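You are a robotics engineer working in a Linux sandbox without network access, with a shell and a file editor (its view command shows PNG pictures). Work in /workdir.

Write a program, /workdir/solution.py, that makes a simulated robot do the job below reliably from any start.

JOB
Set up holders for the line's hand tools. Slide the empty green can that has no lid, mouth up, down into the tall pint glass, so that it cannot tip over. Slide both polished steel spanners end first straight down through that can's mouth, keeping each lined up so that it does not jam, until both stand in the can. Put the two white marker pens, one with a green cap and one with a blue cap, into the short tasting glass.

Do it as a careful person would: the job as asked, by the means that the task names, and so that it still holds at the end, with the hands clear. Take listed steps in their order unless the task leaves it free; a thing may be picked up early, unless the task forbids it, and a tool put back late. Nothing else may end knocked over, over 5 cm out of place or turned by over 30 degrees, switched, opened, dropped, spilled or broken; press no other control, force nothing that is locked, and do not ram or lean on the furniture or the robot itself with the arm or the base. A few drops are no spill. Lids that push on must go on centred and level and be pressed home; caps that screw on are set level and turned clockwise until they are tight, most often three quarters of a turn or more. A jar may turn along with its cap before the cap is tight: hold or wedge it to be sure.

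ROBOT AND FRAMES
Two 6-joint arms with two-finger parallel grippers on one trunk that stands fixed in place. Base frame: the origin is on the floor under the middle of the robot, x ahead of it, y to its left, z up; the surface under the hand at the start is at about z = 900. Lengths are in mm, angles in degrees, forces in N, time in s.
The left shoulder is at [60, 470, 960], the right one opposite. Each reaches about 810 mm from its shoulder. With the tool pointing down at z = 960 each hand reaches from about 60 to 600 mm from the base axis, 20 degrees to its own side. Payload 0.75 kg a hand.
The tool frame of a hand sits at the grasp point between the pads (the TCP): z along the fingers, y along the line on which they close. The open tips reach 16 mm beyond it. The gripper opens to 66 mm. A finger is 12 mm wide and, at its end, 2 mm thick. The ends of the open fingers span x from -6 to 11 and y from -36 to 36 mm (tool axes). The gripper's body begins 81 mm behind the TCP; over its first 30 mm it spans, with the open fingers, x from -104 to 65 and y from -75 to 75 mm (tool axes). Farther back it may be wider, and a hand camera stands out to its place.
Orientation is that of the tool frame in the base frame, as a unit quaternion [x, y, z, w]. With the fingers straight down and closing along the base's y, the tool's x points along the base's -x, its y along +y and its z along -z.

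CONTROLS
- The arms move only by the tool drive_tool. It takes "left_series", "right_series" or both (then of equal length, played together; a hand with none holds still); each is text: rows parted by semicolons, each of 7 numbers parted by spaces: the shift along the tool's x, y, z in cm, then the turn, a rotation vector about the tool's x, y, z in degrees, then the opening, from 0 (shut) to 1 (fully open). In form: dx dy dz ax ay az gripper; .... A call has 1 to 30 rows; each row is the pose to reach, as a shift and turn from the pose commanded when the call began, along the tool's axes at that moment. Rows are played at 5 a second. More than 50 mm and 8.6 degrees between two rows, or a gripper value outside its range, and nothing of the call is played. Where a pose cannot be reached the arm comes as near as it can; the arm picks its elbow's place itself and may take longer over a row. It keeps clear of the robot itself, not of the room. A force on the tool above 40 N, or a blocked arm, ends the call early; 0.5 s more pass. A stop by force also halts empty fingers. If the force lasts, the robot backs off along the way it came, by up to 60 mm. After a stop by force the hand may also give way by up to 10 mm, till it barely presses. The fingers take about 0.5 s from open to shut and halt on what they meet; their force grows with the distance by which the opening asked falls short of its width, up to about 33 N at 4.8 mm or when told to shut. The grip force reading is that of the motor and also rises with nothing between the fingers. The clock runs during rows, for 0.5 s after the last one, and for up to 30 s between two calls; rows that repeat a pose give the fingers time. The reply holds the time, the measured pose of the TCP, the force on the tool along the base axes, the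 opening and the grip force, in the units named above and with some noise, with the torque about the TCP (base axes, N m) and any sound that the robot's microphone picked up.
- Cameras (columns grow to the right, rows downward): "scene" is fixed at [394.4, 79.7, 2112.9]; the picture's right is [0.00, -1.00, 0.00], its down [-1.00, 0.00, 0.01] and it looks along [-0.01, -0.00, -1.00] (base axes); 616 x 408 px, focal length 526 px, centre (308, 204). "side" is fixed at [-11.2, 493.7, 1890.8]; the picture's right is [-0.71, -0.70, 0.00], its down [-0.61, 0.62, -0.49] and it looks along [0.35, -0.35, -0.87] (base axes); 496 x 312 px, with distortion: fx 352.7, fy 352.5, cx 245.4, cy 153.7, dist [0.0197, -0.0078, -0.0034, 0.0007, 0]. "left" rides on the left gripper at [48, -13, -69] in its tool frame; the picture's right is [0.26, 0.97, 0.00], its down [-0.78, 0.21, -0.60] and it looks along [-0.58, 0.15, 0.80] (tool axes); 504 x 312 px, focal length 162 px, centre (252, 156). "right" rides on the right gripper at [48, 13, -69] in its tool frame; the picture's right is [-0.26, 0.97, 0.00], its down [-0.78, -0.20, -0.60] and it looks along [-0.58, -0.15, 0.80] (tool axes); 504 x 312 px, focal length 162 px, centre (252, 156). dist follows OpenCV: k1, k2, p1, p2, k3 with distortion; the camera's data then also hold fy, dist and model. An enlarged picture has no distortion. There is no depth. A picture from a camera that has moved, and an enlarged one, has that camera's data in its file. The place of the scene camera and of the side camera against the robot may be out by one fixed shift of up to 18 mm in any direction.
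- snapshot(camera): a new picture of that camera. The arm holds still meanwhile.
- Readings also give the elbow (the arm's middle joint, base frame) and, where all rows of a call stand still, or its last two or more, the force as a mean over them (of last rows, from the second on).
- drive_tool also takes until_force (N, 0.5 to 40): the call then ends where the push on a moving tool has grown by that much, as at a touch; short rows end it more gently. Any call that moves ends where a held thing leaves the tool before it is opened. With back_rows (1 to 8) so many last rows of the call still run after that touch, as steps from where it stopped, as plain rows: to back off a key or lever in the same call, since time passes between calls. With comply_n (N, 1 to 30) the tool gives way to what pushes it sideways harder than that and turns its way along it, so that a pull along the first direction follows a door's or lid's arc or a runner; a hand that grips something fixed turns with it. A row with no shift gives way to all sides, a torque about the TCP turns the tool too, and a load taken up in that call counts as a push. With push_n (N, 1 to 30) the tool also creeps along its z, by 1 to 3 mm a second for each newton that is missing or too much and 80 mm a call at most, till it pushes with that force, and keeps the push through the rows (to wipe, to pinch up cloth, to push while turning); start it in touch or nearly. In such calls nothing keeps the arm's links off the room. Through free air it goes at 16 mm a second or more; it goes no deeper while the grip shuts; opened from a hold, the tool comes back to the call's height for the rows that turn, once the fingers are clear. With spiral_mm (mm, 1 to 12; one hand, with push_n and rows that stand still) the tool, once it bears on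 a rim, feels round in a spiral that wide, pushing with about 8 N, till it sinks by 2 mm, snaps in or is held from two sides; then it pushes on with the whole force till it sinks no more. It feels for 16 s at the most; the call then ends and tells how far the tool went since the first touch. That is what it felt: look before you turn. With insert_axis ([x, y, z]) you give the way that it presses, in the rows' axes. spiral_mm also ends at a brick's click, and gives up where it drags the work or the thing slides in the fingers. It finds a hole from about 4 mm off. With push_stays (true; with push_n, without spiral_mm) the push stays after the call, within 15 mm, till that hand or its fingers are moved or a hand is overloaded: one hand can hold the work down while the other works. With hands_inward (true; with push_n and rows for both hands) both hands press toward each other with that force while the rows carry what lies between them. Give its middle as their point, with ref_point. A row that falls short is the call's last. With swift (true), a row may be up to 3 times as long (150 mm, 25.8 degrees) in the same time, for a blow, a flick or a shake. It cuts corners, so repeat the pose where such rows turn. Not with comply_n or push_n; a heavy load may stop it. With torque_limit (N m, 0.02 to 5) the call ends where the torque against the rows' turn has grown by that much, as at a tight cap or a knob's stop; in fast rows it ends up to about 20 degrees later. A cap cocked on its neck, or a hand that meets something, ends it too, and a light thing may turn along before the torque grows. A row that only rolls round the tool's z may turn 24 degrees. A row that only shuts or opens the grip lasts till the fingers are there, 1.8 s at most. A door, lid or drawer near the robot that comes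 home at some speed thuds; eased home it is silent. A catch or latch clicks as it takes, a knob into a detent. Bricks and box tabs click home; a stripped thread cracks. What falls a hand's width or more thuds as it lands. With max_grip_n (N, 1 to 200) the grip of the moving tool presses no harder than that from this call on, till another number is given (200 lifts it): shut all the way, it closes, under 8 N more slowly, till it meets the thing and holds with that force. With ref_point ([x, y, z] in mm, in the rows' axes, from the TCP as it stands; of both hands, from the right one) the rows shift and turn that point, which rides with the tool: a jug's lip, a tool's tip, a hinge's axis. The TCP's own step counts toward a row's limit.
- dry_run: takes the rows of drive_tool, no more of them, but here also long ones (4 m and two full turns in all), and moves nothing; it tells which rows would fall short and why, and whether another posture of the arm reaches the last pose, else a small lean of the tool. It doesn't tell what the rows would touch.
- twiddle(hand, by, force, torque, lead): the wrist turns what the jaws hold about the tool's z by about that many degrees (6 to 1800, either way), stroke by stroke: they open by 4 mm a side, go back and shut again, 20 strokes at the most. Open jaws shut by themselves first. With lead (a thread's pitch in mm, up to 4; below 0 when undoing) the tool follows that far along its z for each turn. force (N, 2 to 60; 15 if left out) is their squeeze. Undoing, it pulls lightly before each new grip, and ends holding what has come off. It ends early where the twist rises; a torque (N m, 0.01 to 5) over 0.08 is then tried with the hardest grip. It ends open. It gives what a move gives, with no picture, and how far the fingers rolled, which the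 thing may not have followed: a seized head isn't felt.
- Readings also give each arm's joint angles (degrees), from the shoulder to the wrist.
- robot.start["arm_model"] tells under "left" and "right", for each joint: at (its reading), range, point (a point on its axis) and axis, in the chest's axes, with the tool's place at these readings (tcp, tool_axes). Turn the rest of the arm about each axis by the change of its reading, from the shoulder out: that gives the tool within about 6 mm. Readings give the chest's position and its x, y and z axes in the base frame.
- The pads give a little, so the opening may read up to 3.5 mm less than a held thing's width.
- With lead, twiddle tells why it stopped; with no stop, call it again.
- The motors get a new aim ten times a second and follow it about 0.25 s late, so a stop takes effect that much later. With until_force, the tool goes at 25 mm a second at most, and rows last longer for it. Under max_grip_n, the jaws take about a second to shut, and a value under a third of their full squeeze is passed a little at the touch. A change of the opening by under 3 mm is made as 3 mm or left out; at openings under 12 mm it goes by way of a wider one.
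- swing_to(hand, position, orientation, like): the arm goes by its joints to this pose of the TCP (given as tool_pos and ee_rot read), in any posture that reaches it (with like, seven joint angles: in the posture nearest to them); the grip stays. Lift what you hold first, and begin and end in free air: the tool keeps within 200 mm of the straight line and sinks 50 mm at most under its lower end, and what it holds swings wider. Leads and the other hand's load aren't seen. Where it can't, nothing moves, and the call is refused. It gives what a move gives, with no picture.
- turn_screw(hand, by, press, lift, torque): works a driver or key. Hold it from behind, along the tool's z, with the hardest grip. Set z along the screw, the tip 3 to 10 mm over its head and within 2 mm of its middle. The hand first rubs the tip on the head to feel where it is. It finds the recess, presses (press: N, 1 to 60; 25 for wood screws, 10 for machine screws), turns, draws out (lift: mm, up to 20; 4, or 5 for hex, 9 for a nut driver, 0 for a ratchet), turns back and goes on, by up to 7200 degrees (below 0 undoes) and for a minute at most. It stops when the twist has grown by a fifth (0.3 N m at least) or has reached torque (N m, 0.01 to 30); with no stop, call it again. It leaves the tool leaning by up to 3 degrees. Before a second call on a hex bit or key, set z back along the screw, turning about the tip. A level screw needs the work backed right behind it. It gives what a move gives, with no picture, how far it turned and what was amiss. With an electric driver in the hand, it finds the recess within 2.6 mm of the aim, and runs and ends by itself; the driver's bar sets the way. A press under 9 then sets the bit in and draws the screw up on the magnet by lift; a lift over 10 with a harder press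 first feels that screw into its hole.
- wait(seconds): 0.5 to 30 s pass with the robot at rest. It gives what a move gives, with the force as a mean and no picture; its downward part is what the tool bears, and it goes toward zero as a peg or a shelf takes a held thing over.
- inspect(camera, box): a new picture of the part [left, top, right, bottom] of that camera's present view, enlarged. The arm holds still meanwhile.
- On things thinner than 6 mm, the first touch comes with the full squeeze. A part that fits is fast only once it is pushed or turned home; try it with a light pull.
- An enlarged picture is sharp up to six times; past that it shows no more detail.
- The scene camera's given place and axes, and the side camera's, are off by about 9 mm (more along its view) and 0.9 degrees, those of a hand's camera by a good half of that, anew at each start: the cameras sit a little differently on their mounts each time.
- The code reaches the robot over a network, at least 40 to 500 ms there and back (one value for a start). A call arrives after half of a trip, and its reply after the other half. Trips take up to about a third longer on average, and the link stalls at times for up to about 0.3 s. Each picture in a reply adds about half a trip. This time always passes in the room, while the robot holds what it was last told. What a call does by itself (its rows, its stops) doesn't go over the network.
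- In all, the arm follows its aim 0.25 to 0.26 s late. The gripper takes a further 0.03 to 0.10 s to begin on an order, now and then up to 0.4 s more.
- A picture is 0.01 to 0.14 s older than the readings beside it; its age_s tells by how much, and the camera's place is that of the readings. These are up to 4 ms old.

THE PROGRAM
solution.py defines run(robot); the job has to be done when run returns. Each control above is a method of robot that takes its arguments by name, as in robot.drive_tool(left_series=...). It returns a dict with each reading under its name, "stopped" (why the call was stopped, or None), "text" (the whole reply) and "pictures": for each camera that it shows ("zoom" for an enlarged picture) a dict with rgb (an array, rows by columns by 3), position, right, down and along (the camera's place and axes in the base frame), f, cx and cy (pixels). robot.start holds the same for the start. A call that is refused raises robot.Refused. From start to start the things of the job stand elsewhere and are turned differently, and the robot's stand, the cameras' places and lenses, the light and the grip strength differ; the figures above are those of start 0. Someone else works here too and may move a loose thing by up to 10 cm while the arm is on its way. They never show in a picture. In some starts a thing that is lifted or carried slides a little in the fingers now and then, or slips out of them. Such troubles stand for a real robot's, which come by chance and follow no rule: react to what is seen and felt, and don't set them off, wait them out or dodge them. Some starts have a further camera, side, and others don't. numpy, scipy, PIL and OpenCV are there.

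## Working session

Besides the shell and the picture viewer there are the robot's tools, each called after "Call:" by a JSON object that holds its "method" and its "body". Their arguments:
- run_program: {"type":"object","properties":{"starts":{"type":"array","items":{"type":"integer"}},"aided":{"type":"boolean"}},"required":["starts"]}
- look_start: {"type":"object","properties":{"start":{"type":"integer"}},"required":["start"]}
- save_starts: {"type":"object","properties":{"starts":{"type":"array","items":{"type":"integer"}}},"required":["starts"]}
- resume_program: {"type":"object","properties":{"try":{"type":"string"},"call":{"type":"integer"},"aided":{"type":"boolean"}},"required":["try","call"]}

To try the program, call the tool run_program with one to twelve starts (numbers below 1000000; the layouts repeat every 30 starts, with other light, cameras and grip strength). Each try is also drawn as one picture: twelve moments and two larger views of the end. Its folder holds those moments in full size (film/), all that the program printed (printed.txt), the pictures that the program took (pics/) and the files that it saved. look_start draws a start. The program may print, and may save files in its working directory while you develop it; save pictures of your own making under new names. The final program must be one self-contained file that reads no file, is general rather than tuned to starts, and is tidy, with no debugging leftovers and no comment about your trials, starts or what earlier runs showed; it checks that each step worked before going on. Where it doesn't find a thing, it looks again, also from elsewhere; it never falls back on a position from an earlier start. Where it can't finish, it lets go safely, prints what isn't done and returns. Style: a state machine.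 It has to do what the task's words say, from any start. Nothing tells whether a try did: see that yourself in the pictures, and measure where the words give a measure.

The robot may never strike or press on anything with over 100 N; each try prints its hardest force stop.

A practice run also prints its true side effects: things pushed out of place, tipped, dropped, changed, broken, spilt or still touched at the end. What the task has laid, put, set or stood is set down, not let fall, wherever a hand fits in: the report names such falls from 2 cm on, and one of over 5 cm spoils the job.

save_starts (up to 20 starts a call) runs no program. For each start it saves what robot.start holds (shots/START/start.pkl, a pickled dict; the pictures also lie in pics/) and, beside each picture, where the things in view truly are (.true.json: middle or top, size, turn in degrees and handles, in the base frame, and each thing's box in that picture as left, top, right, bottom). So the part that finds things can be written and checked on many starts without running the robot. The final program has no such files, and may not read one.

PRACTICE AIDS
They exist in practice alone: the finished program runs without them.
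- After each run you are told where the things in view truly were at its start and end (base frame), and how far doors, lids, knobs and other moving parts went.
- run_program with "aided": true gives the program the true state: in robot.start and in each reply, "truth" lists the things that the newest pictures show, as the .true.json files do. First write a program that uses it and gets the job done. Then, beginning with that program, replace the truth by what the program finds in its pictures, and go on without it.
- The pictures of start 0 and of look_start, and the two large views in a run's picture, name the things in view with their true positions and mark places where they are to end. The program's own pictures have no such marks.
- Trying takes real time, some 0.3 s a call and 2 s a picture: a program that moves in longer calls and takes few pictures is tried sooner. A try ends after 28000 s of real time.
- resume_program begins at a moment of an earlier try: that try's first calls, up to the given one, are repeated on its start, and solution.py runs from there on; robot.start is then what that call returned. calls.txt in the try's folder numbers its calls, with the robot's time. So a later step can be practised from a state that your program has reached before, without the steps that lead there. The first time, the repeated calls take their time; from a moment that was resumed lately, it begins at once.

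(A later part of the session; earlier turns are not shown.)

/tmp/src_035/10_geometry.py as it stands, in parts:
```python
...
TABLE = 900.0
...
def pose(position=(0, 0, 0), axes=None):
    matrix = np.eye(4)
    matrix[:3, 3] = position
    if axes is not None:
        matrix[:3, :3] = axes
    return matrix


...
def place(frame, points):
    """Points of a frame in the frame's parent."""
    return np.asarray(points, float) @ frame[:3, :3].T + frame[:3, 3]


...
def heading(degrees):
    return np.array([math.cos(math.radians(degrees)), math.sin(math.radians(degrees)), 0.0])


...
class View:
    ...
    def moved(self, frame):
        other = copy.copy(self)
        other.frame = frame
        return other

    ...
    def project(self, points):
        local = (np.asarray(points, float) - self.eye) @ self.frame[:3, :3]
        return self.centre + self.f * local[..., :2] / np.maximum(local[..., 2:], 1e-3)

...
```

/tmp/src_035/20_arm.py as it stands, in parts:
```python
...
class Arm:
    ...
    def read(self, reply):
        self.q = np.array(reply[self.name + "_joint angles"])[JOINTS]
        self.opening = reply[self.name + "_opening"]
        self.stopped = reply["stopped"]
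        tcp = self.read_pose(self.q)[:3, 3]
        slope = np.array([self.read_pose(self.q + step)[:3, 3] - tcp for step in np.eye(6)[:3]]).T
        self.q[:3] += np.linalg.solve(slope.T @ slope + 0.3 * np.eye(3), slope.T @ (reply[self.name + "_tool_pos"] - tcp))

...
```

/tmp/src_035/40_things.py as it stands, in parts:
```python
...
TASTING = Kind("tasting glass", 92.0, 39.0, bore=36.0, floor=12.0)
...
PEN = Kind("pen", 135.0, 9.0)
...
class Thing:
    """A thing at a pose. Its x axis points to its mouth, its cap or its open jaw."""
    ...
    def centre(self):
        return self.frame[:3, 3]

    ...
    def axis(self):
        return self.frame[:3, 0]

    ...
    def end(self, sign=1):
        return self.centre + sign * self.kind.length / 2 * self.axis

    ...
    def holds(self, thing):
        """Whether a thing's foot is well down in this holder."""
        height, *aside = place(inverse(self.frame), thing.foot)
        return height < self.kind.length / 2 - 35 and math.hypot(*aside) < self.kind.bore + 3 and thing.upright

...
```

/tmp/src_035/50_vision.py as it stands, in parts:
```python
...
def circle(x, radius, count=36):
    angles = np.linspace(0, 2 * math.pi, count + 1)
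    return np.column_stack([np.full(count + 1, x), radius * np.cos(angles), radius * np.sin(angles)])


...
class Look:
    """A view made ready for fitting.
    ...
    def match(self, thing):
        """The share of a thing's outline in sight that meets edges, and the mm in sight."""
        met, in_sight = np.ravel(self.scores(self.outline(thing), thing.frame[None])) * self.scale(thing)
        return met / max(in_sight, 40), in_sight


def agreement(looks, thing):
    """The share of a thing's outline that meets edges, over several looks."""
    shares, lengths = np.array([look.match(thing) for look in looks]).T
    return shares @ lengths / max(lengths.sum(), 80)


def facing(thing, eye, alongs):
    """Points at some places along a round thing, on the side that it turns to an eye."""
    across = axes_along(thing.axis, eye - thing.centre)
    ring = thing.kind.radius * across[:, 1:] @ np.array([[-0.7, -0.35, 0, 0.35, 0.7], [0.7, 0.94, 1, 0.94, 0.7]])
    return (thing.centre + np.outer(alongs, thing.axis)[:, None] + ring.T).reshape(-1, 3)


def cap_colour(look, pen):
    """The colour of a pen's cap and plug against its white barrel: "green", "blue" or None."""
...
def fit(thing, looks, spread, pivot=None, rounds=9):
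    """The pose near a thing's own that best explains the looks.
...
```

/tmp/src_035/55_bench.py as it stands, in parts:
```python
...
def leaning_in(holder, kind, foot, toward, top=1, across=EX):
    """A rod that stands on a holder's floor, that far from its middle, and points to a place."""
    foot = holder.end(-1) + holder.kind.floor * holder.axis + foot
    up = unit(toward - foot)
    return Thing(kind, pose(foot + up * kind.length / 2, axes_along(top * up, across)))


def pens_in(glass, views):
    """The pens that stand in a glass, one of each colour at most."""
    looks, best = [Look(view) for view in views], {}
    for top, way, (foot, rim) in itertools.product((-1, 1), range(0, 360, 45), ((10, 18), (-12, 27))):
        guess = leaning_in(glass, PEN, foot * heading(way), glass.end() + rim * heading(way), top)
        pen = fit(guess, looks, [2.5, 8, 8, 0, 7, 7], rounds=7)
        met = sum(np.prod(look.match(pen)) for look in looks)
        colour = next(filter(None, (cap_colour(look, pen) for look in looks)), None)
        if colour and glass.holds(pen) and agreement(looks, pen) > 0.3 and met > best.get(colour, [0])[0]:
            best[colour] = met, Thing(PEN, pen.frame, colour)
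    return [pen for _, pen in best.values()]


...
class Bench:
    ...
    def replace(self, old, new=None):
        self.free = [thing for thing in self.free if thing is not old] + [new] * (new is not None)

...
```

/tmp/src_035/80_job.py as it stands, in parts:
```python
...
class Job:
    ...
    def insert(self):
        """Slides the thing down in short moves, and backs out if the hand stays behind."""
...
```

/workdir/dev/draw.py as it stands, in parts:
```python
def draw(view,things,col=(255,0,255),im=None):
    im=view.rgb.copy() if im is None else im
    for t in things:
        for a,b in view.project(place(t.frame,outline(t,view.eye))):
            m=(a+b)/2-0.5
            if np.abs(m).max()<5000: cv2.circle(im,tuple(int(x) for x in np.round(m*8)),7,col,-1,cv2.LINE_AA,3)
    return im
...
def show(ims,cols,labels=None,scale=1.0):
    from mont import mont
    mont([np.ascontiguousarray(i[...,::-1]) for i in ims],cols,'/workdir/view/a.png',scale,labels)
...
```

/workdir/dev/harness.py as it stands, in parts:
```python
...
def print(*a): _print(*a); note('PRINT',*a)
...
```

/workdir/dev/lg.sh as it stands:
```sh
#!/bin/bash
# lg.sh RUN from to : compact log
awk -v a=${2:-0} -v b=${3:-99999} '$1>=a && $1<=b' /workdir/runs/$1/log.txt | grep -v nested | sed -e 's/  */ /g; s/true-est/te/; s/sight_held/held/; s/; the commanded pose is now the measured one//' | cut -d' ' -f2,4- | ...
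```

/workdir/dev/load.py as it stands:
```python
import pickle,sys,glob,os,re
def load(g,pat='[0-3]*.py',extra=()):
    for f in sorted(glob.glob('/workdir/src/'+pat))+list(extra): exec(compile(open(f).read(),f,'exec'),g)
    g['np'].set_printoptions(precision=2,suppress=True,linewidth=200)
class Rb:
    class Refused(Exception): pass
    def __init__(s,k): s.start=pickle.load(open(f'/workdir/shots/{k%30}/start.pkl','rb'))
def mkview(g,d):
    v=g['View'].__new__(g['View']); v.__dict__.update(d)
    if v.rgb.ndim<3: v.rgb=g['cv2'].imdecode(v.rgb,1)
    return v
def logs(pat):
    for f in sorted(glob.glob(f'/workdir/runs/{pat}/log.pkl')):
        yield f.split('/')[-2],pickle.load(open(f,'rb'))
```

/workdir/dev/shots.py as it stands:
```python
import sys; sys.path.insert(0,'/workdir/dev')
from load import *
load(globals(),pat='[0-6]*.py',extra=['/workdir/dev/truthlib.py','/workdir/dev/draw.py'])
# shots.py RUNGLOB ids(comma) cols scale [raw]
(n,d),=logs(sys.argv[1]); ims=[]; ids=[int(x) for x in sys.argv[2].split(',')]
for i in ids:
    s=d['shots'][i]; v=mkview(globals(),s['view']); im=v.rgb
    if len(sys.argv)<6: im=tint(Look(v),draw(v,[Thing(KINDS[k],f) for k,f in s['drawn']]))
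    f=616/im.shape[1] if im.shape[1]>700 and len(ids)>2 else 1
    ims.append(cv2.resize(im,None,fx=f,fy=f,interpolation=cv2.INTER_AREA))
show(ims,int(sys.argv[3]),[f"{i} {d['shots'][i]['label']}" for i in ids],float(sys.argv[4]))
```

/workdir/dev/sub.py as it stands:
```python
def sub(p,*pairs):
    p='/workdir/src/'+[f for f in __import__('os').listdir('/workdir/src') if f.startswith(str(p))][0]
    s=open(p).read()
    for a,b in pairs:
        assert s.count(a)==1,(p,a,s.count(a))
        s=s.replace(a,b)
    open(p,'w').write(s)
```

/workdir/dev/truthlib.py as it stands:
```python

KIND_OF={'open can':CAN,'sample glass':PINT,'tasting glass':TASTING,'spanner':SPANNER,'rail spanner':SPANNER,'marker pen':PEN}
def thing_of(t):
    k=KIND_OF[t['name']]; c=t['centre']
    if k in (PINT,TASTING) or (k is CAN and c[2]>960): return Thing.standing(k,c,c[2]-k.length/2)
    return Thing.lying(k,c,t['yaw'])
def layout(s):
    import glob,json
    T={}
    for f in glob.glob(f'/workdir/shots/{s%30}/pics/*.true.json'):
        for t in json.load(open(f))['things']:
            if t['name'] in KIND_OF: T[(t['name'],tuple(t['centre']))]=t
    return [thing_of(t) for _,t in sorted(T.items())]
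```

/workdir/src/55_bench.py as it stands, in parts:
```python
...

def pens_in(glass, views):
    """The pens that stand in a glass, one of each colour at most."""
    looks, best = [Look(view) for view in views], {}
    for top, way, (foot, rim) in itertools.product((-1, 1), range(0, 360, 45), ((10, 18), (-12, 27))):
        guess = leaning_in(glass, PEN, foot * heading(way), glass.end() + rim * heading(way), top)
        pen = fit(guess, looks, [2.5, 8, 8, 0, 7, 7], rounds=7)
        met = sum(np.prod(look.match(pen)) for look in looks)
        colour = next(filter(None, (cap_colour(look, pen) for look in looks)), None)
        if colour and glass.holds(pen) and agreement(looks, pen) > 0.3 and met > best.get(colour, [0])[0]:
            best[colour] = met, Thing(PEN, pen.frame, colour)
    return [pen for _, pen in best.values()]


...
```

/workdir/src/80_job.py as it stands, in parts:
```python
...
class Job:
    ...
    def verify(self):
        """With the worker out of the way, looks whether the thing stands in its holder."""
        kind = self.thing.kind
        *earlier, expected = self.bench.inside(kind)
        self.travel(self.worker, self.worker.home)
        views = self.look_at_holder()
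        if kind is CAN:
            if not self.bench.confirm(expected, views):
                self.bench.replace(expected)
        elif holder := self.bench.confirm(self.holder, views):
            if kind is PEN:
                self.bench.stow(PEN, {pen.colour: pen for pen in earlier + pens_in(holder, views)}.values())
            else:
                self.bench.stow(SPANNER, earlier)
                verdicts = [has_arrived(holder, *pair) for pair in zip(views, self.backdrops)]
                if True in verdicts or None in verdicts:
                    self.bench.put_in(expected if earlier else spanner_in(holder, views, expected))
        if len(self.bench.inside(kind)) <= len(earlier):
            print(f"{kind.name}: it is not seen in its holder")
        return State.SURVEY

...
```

```bash
cd /workdir && python3 dev/shots.py 035_start99 74,75,97,98 2 1.2; dev/lg.sh 035_start99 440 700
```

```text
440 INSERT lags [-3, 0, 0, 0, -1, -1, -3, -3, -2, -3] op 15.7 miss [-0.1 -0.6 -3.1]
443 RELEASE 
447 sight [97, 98] tas m[0.46, 0.72] d[0. 0. 0.] a0 te [ 2.1 -9.8 3.4] tilt 0
447 pens_in [97, 98] pen m[0.24, 0.46] top[ 27.4 -31.8 54.2] te [ 0.3 -8.7 1.6] tilt 91
447 PRINT pen: it is not seen in its holder
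447 VERIFY 
458 search 99 [('pin', 0.53), ('tas', 0.66), ('can', 0.47)] missing ['pen']
458 SURVEY 
466 search 100 [('pin', 0.15), ('tas', 0.0), ('can', 0.28)] missing ['pen']
475 search 101 [('pin', 0.53), ('tas', 0.66), ('can', 0.47)] missing ['pen']
484 search 102 [('pin', 0.19), ('tas', 0.0), ('can', 0.22)] missing ['pen']
493 search 103 [('pin', 0.53), ('tas', 0.66), ('can', 0.48)] missing ['pen']
507 search 104 [('pin', 0.28), ('tas', 0.0), ('can', 0.28)] missing ['pen']
516 search 105 [('pin', 0.53), ('tas', 0.66), ('can', 0.47)] missing ['pen']
526 search 106 [('pin', 0.0), ('tas', 0.28), ('can', 0.0), ('pen', 0.36)] missing []
528 SEARCH 
528 PEER 
528 CHOOSE 
537 search 107 [('pin', 0.53), ('tas', 0.66), ('can', 0.48)] missing ['pen']
537 SURVEY 
545 search 108 [('pin', 0.14), ('tas', 0.0), ('can', 0.27)] missing ['pen']
554 search 109 [('pin', 0.53), ('tas', 0.66), ('can', 0.48)] missing ['pen']
563 search 110 [('pin', 0.17), ('tas', 0.0), ('can', 0.22)] missing ['pen']
572 search 111 [('pin', 0.53), ('tas', 0.66), ('can', 0.48)] missing ['pen']
586 search 112 [('pin', 0.31), ('tas', 0.11), ('can', 0.3)] missing ['pen']
595 search 113 [('pin', 0.53), ('tas', 0.66), ('can', 0.48)] missing ['pen']
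605 search 114 [('pin', 0.0), ('tas', 0.29), ('can', 0.0)] missing ['pen']
614 search 115 [('pin', 0.53), ('tas', 0.66), ('can', 0.48)] missing ['pen']
623 search 116 [('pin', 0.0), ('tas', 0.32), ('can', 0.64)] missing ['pen']
632 search 117 [('pin', 0.53), ('tas', 0.66), ('can', 0.48)] missing ['pen']
646 search 118 [('pin', 0.12), ('tas', 0.6), ('can', 0.66)] missing ['pen']
655 search 119 [('pin', 0.53), ('tas', 0.66), ('can', 0.48)] missing ['pen']
657 SEARCH 
657 PEER 
657 CHOOSE 
657 PRINT not done: 1 pen(s) not in the tasting glass
657 FINISH 
```

View /workdir/view/a.png

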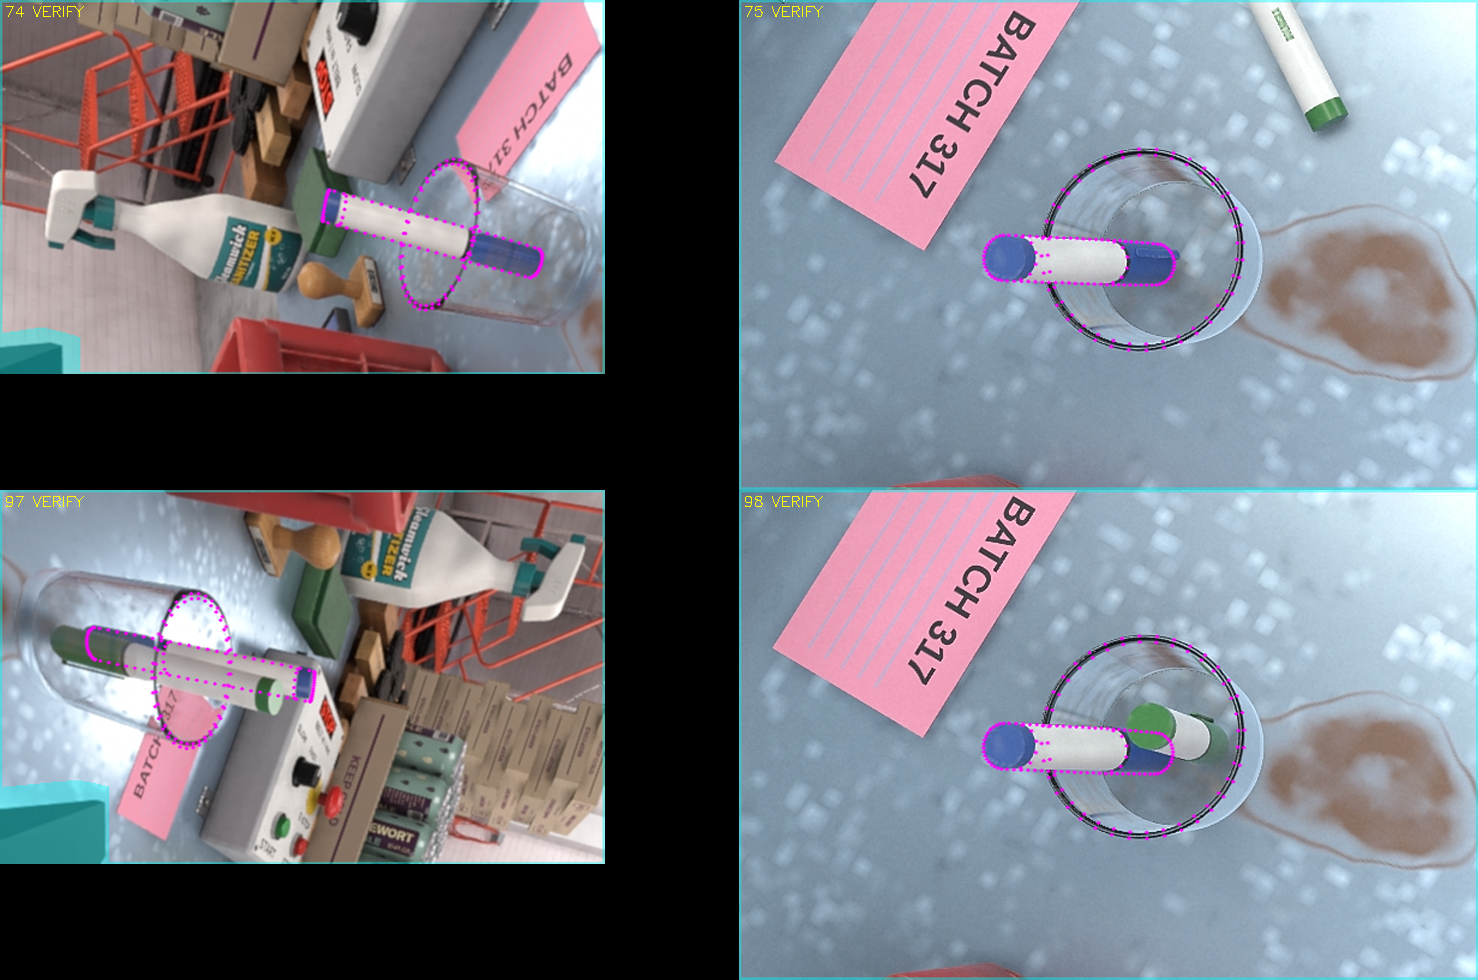

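```bash
cd /workdir && cat dev/load.py; cat > dev/pentest.py <<'E'
import sys,time; sys.path.insert(0,'/workdir/dev')
from load import *
load(globals(),pat='[0-6]*.py',extra=['/workdir/dev/truthlib.py'])
bad=0;tot=0;t0=time.time(); worst=[]
for pat in sys.argv[1:]:
  for n,d in logs(pat):
    calls=d.get('calls',[])
    for k,c in enumerate(calls):
        if c['name']!='pens_in': continue
        glass=Thing(TASTING,c['thing'][1]); views=[mkview(globals(),d['shots'][i]['view']) for i in c['ids']]
        T=[np.array(x['centre']) for x in d['shots'][c['ids'][-1]]['truth'] if x['name']=='marker pen' and np.linalg.norm(np.array(x['centre'])[:2]-glass.centre[:2])<50 and x['centre'][2]>950]
        r=pens_in(glass,views); tot+=1
        worst.append((round(min([agreement([Look(v) for v in views],p) for p in r]+[9]),2),n,c['ids'][0]))
        if len(r)!=len(T): bad+=1; print(n,c['ids'],len(T),[p.colour for p in r],'was',len(c['res']))
print(bad,tot,round((time.time()-t0)/tot,1),'s',sorted(worst)[:8])
E
python3 dev/pentest.py '035_*' '034_*'
```

```text
import pickle,sys,glob,os,re
def load(g,pat='[0-3]*.py',extra=()):
    for f in sorted(glob.glob('/workdir/src/'+pat))+list(extra): exec(compile(open(f).read(),f,'exec'),g)
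    g['np'].set_printoptions(precision=2,suppress=True,linewidth=200)
class Rb:
    class Refused(Exception): pass
    def __init__(s,k): s.start=pickle.load(open(f'/workdir/shots/{k%30}/start.pkl','rb'))
def mkview(g,d):
    v=g['View'].__new__(g['View']); v.__dict__.update(d)
    if v.rgb.ndim<3: v.rgb=g['cv2'].imdecode(v.rgb,1)
    return v
def logs(pat):
    for f in sorted(glob.glob(f'/workdir/runs/{pat}/log.pkl')):
        yield f.split('/')[-2],pickle.load(open(f,'rb'))
035_start101 [108, 109] 2 ['green'] was 1
035_start93 [97, 98] 2 ['blue'] was 1
035_start99 [97, 98] 2 ['blue'] was 1
034_start41 [89, 90] 2 ['green'] was 1
034_start68 [104, 105] 2 ['green'] was 1
034_start77 [93, 94] 2 ['blue'] was 1
034_start85 [92, 93] 2 ['blue'] was 1
034_start88 [89, 90] 2 ['blue'] was 1
8 48 1.4 s [(np.float64(0.32), '035_start99', 97), (np.float64(0.34), '035_start95', 85), (np.float64(0.34), '035_start97', 97), (np.float64(0.36), '035_start96', 93), (np.float64(0.37), '035_start90', 89), (np.float64(0.38), '034_start81', 89), (np.float64(0.39), '035_start100', 99), (np.float64(0.39), '035_start94', 89)]
```

```bash
cd /workdir && cat > /tmp/pt2.py <<'E'
import sys,time; sys.path.insert(0,'/workdir/dev')
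from load import *
load(globals(),pat='[0-6]*.py',extra=['/workdir/dev/truthlib.py','/workdir/dev/draw.py'])
ims=[];labs=[]
for n0,i0 in [('035_start101',108),('035_start93',97),('035_start99',97),('034_start41',89),('034_start68',104),('034_start77',93),('034_start85',92),('034_start88',89)]:
    (n,d),=logs(n0); c=[c for c in d['calls'] if c['name']=='pens_in' and c['ids'][0]==i0][0]
    glass=Thing(TASTING,c['thing'][1]); views=[mkview(globals(),d['shots'][i]['view']) for i in c['ids']]
    looks=[Look(v) for v in views]; best={}
    for top, way, (foot, rim) in itertools.product((-1, 1), range(0, 360, 45), ((10, 18), (-12, 27),(18,10))):
        guess = leaning_in(glass, PEN, foot * heading(way), glass.end() + rim * heading(way), top)
        pen = fit(guess, looks, [2.5, 8, 8, 0, 7, 7], rounds=7)
        met = sum(np.prod(look.match(pen)) for look in looks)
        cols=[cap_colour(look, pen) for look in looks]
        for colour in set(filter(None,cols)):
            if glass.holds(pen) and met>best.get(colour,[0])[0]: best[colour]=(met,pen,cols,(foot,rim))
    print(n,{k:(round(v[0]),[round(float(l.match(v[1])[0]),2) for l in looks],v[2],v[3]) for k,v in best.items()})
    for v in views:
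        im=draw(v,[b[1] for b in best.values()]); p=v.project(glass.end()).astype(int); 
        im=cv2.copyMakeBorder(im,200,200,200,200,cv2.BORDER_CONSTANT)[p[1]+200-130:p[1]+200+130,p[0]+200-180:p[0]+200+180]; ims.append(im); labs.append(n)
show(ims,4,labs,1.05)
E
python3 /tmp/pt2.py
```

```text
035_start101 {'green': (279, [0.64, 0.64], ['green', 'green'], (10, 18))}
035_start93 {'blue': (257, [0.46, 0.63], ['blue', 'blue'], (10, 18))}
035_start99 {'blue': (187, [0.24, 0.46], ['blue', 'blue'], (10, 18)), 'green': (152, [0.42, 0.03], [None, 'green'], (10, 18))}
034_start41 {'green': (279, [0.66, 0.63], ['green', None], (18, 10))}
034_start68 {'green': (272, [0.62, 0.55], ['green', 'green'], (10, 18))}
034_start77 {'blue': (311, [0.55, 0.57], ['blue', 'blue'], (10, 18))}
034_start85 {'blue': (292, [0.56, 0.64], ['blue', 'blue'], (18, 10)), 'green': (253, [0.32, 0.61], ['blue', 'green'], (10, 18))}
034_start88 {'blue': (229, [0.56, 0.46], ['blue', None], (18, 10)), 'green': (200, [0.33, 0.45], ['blue', 'green'], (10, 18))}
```

View /workdir/view/a.png

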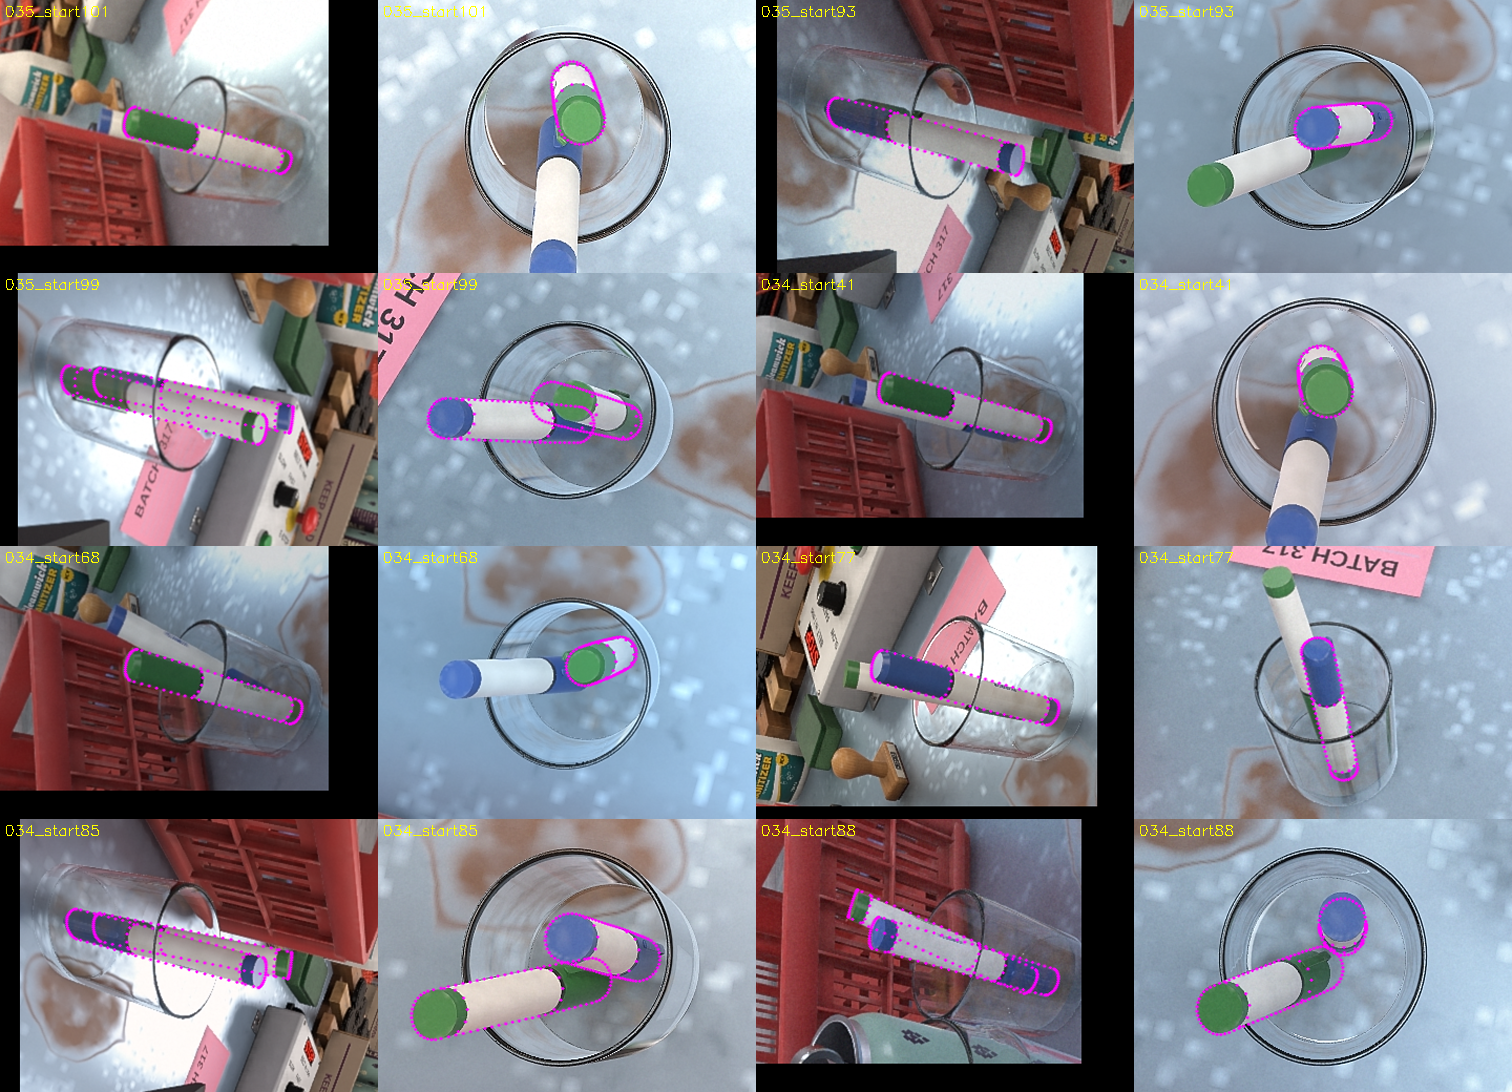

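```bash
cd /workdir && python3 - <<'E'
import sys; sys.path.insert(0,'dev')
from sub import sub
sub('55',('''def pens_in(glass, views):
    """The pens that stand in a glass, one of each colour at most."""
    looks, best = [Look(view) for view in views], {}
    for top, way, (foot, rim) in itertools.product((-1, 1), range(0, 360, 45), ((10, 18), (-12, 27))):
        guess = leaning_in(glass, PEN, foot * heading(way), glass.end() + rim * heading(way), top)
        pen = fit(guess, looks, [2.5, 8, 8, 0, 7, 7], rounds=7)
        met = sum(np.prod(look.match(pen)) for look in looks)
        colour = next(filter(None, (cap_colour(look, pen) for look in looks)), None)
''','''def pens_in(glass, views, placed):
    """The pens that stand in a glass, one of each colour at most: as they were placed, or leaning on its rim."""
    looks, best = [Look(view) for view in views], {}
    guesses = [(pen, [2.5, 3, 3, 0, 3, 3]) for pen in placed]
    for top, way, (foot, rim) in itertools.product((-1, 1), range(0, 360, 45), ((10, 18), (-12, 27))):
        guesses.append((leaning_in(glass, PEN, foot * heading(way), glass.end() + rim * heading(way), top), [2.5, 8, 8, 0, 7, 7]))
    for guess, spread in guesses:
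        pen = fit(guess, looks, spread, rounds=7)
        met = sum(np.prod(look.match(pen)) for look in looks)
        colours = (cap_colour(look, pen) for look in sorted(looks, key=lambda look: -look.match(pen)[0]))
        colour = next(filter(None, colours), None)
'''))
sub('80',("earlier + pens_in(holder, views)}","earlier + pens_in(holder, views, [*earlier, expected])}"))
s=open('dev/pentest.py').read()
s=s.replace("r=pens_in(glass,views);","""h=[x for x in calls[:k] if x['name']=='sight_held' and x['res']][-1]['res'][0][1]; h=Thing(PEN,h); h=h.moved(pose([0,0,TABLE+12-h.foot[2]]))
        prev=[Thing(PEN,f) for x in [x for x in calls[:k] if x['name']=='pens_in'][-1:] for _,f in x['res']]
        r=pens_in(glass,views,prev+[h]);""")
open('dev/pentest.py','w').write(s)
E
python3 dev/pentest.py '035_*' '034_*'
```

```text
035_start101 [108, 109] 2 ['green'] was 1
035_start91 [103, 104] 2 ['blue'] was 2
035_start93 [97, 98] 2 ['blue'] was 1
035_start99 [97, 98] 2 ['blue'] was 1
034_start77 [93, 94] 2 ['blue'] was 1
5 48 1.5 s [(np.float64(0.33), '035_start99', 97), (np.float64(0.35), '035_start95', 85), (np.float64(0.35), '035_start97', 97), (np.float64(0.37), '035_start90', 89), (np.float64(0.38), '034_start88', 89), (np.float64(0.38), '035_start96', 93), (np.float64(0.39), '034_start81', 89), (np.float64(0.4), '034_start41', 89)]
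```

```bash
cd /workdir && cat > /tmp/pt3.py <<'E'
import sys,time; sys.path.insert(0,'/workdir/dev')
from load import *
load(globals(),pat='[0-6]*.py',extra=['/workdir/dev/truthlib.py','/workdir/dev/draw.py'])
ims=[];labs=[]
for n0,i0 in [('035_start99',97),('035_start91',103),('035_start101',108),('035_start93',97)]:
    (n,d),=logs(n0); calls=d['calls']; k=[k for k,c in enumerate(calls) if c['name']=='pens_in' and c['ids'][0]==i0][0]; c=calls[k]
    glass=Thing(TASTING,c['thing'][1]); views=[mkview(globals(),d['shots'][i]['view']) for i in c['ids']]
    looks=[Look(v) for v in views]
    h=[x for x in calls[:k] if x['name']=='sight_held' and x['res']][-1]['res'][0][1]; h=Thing(PEN,h); h=h.moved(pose([0,0,TABLE+12-h.foot[2]]))
    prev=[Thing(PEN,f) for x in [x for x in calls[:k] if x['name']=='pens_in'][-1:] for _,f in x['res']]
    R=[]
    for g in prev+[h]:
        pen=fit(g,looks,[2.5,3,3,0,3,3],rounds=7); R.append(pen)
        print(n,[round(float(l.match(pen)[0]),2) for l in looks],[cap_colour(l,pen) for l in looks],glass.holds(pen),pen.foot-glass.foot,pen.centre-g.centre)
    for v in views:
        im=draw(v,R); p=v.project(glass.end()).astype(int); 
        im=cv2.copyMakeBorder(im,200,200,200,200,cv2.BORDER_CONSTANT)[p[1]+200-130:p[1]+200+130,p[0]+200-180:p[0]+200+180]; ims.append(im); labs.append(n)
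show(ims,4,labs,1.05)
E
python3 /tmp/pt3.py
```

```text
035_start99 [0.25, 0.47] ['blue', 'blue'] True [ 6.22 -5.76 15.92] [0.54 0.58 2.17]
035_start99 [0.45, 0.33] [None, None] True [-7.59 14.93 15.43] [-0.15  0.19  0.02]
035_start91 [0.34, 0.5] ['green', 'blue'] True [ 12.43 -10.91  13.39] [ 3.28 -3.58 -3.08]
035_start91 [0.62, 0.42] ['blue', 'blue'] True [-10.35   8.23   8.89] [ 0.22 -0.38 -6.25]
035_start101 [0.35, 0.47] [None, 'green'] True [-3.13  1.39 15.97] [-4.18  3.01 -1.41]
035_start101 [0.64, 0.65] ['green', 'green'] True [-8.54  9.06 10.62] [ 0.77  0.97 -1.95]
035_start93 [0.31, 0.55] ['blue', 'blue'] True [ 5.82 -9.09 14.69] [ 0.13 -1.04 -2.01]
035_start93 [0.47, 0.61] ['blue', 'blue'] True [-6.81  6.15 13.73] [ 2.88 -1.19  0.65]
```

View /workdir/view/a.png

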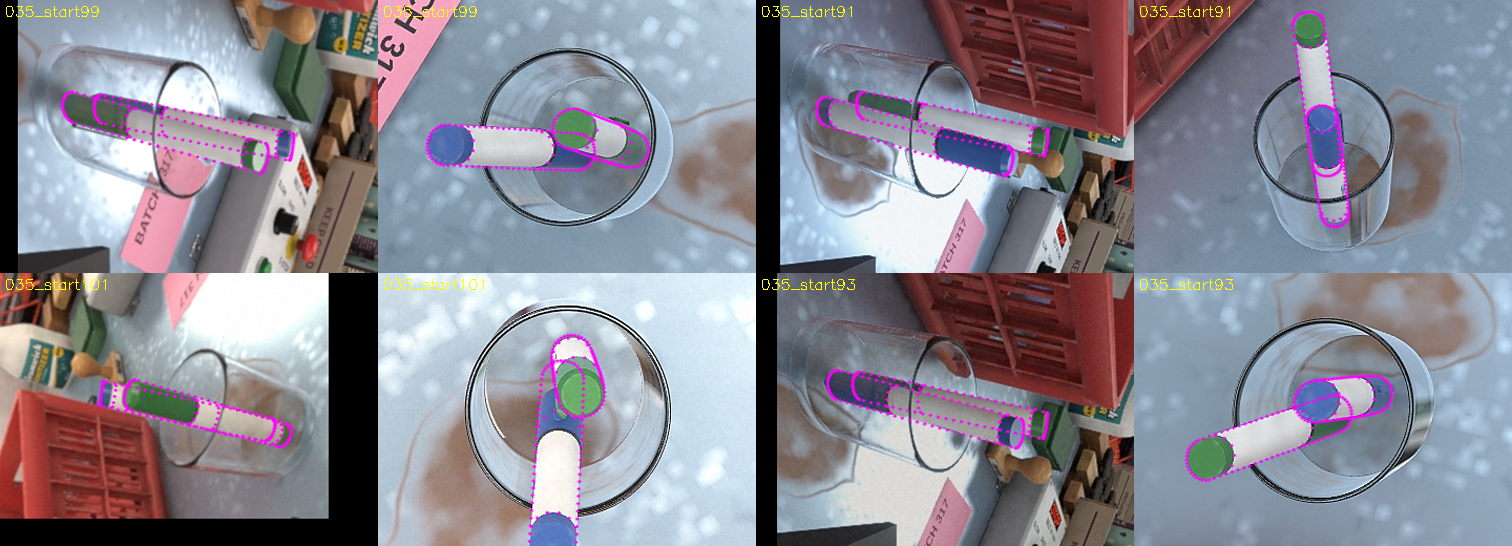

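```bash
cd /workdir && python3 - <<'E'
import sys; sys.path.insert(0,'dev')
from sub import sub
sub('50',('''    """The colour of a pen's cap and plug against its white barrel: "green", "blue" or None."""
    cap, barrel = (look.colours(facing(pen, look.view.eye, alongs))
                   for alongs in ([-63, *range(28, 64, 4)], range(-52, 17, 4)))
''','''    """The colour of a pen's cap and plug against its white barrel: "green", "blue" or None.

    Of a standing pen only the upper end counts, since another pen may hide the lower one."""
    cap, barrel = (look.colours(facing(pen, look.view.eye, alongs))
                   for alongs in ([-63, *range(28, 64, 4)], range(-52, 17, 4)))
    if pen.upright:
        cap = look.colours(place(pen.frame, circle(math.copysign(63.5, pen.axis[2]), 4, 8)))
'''))
E
python3 dev/pentest.py '035_*' '034_*' '031_*' '026_*'
```

```text
0 93 1.5 s [(np.float64(0.31), '026_start0', 93), (np.float64(0.31), '031_start42', 101), (np.float64(0.32), '031_start51', 97), (np.float64(0.33), '035_start99', 97), (np.float64(0.35), '035_start95', 85), (np.float64(0.35), '035_start97', 97), (np.float64(0.36), '026_start18', 105), (np.float64(0.36), '026_start6', 89)]
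```

```bash
cd /workdir && sed -i 's/agreement(looks, pen) > 0.3 and/agreement(looks, pen) > 0.2 and/' src/55_bench.py && python3 dev/pentest.py '035_*' '034_*' '031_*' '026_*'; sed -i 's/agreement(looks, pen) > 0.2 and/agreement(looks, pen) > 0.26 and/' src/55_bench.py; python3 dev/shots.py 035_start99 106 1 1.0
```

```text
035_start97 [82, 83] 1 ['green', 'blue'] was 1
1 93 1.6 s [(np.float64(0.21), '035_start97', 82), (np.float64(0.29), '031_start51', 97), (np.float64(0.31), '026_start0', 93), (np.float64(0.31), '031_start42', 101), (np.float64(0.33), '035_start99', 97), (np.float64(0.35), '035_start95', 85), (np.float64(0.35), '035_start97', 97), (np.float64(0.36), '026_start18', 105)]
```

View /workdir/view/a.png

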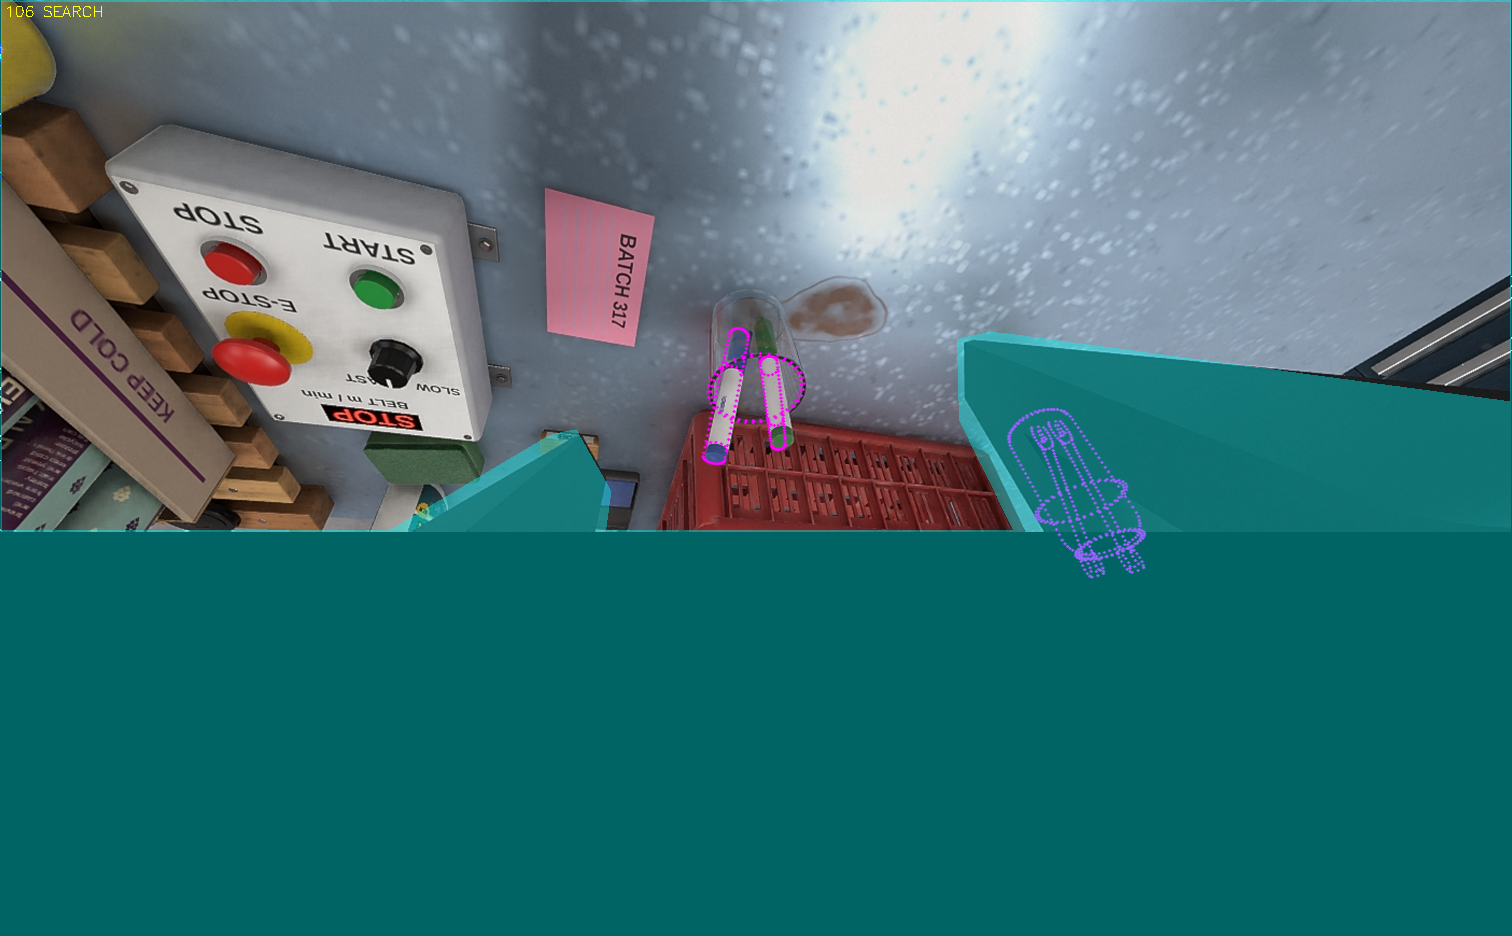

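```bash
cd /workdir && sed -i 's/agreement(looks, pen) > 0.26 and/agreement(looks, pen) > 0.27 and/' src/55_bench.py && dev/build.sh && rm -rf /tmp/src_036 && cp -r src /tmp/src_036; df -h /workdir | tail -1; du -sh runs
```

```text
/dev/vda        252G  8.4G   73G  11% /
6.8G	runs
```

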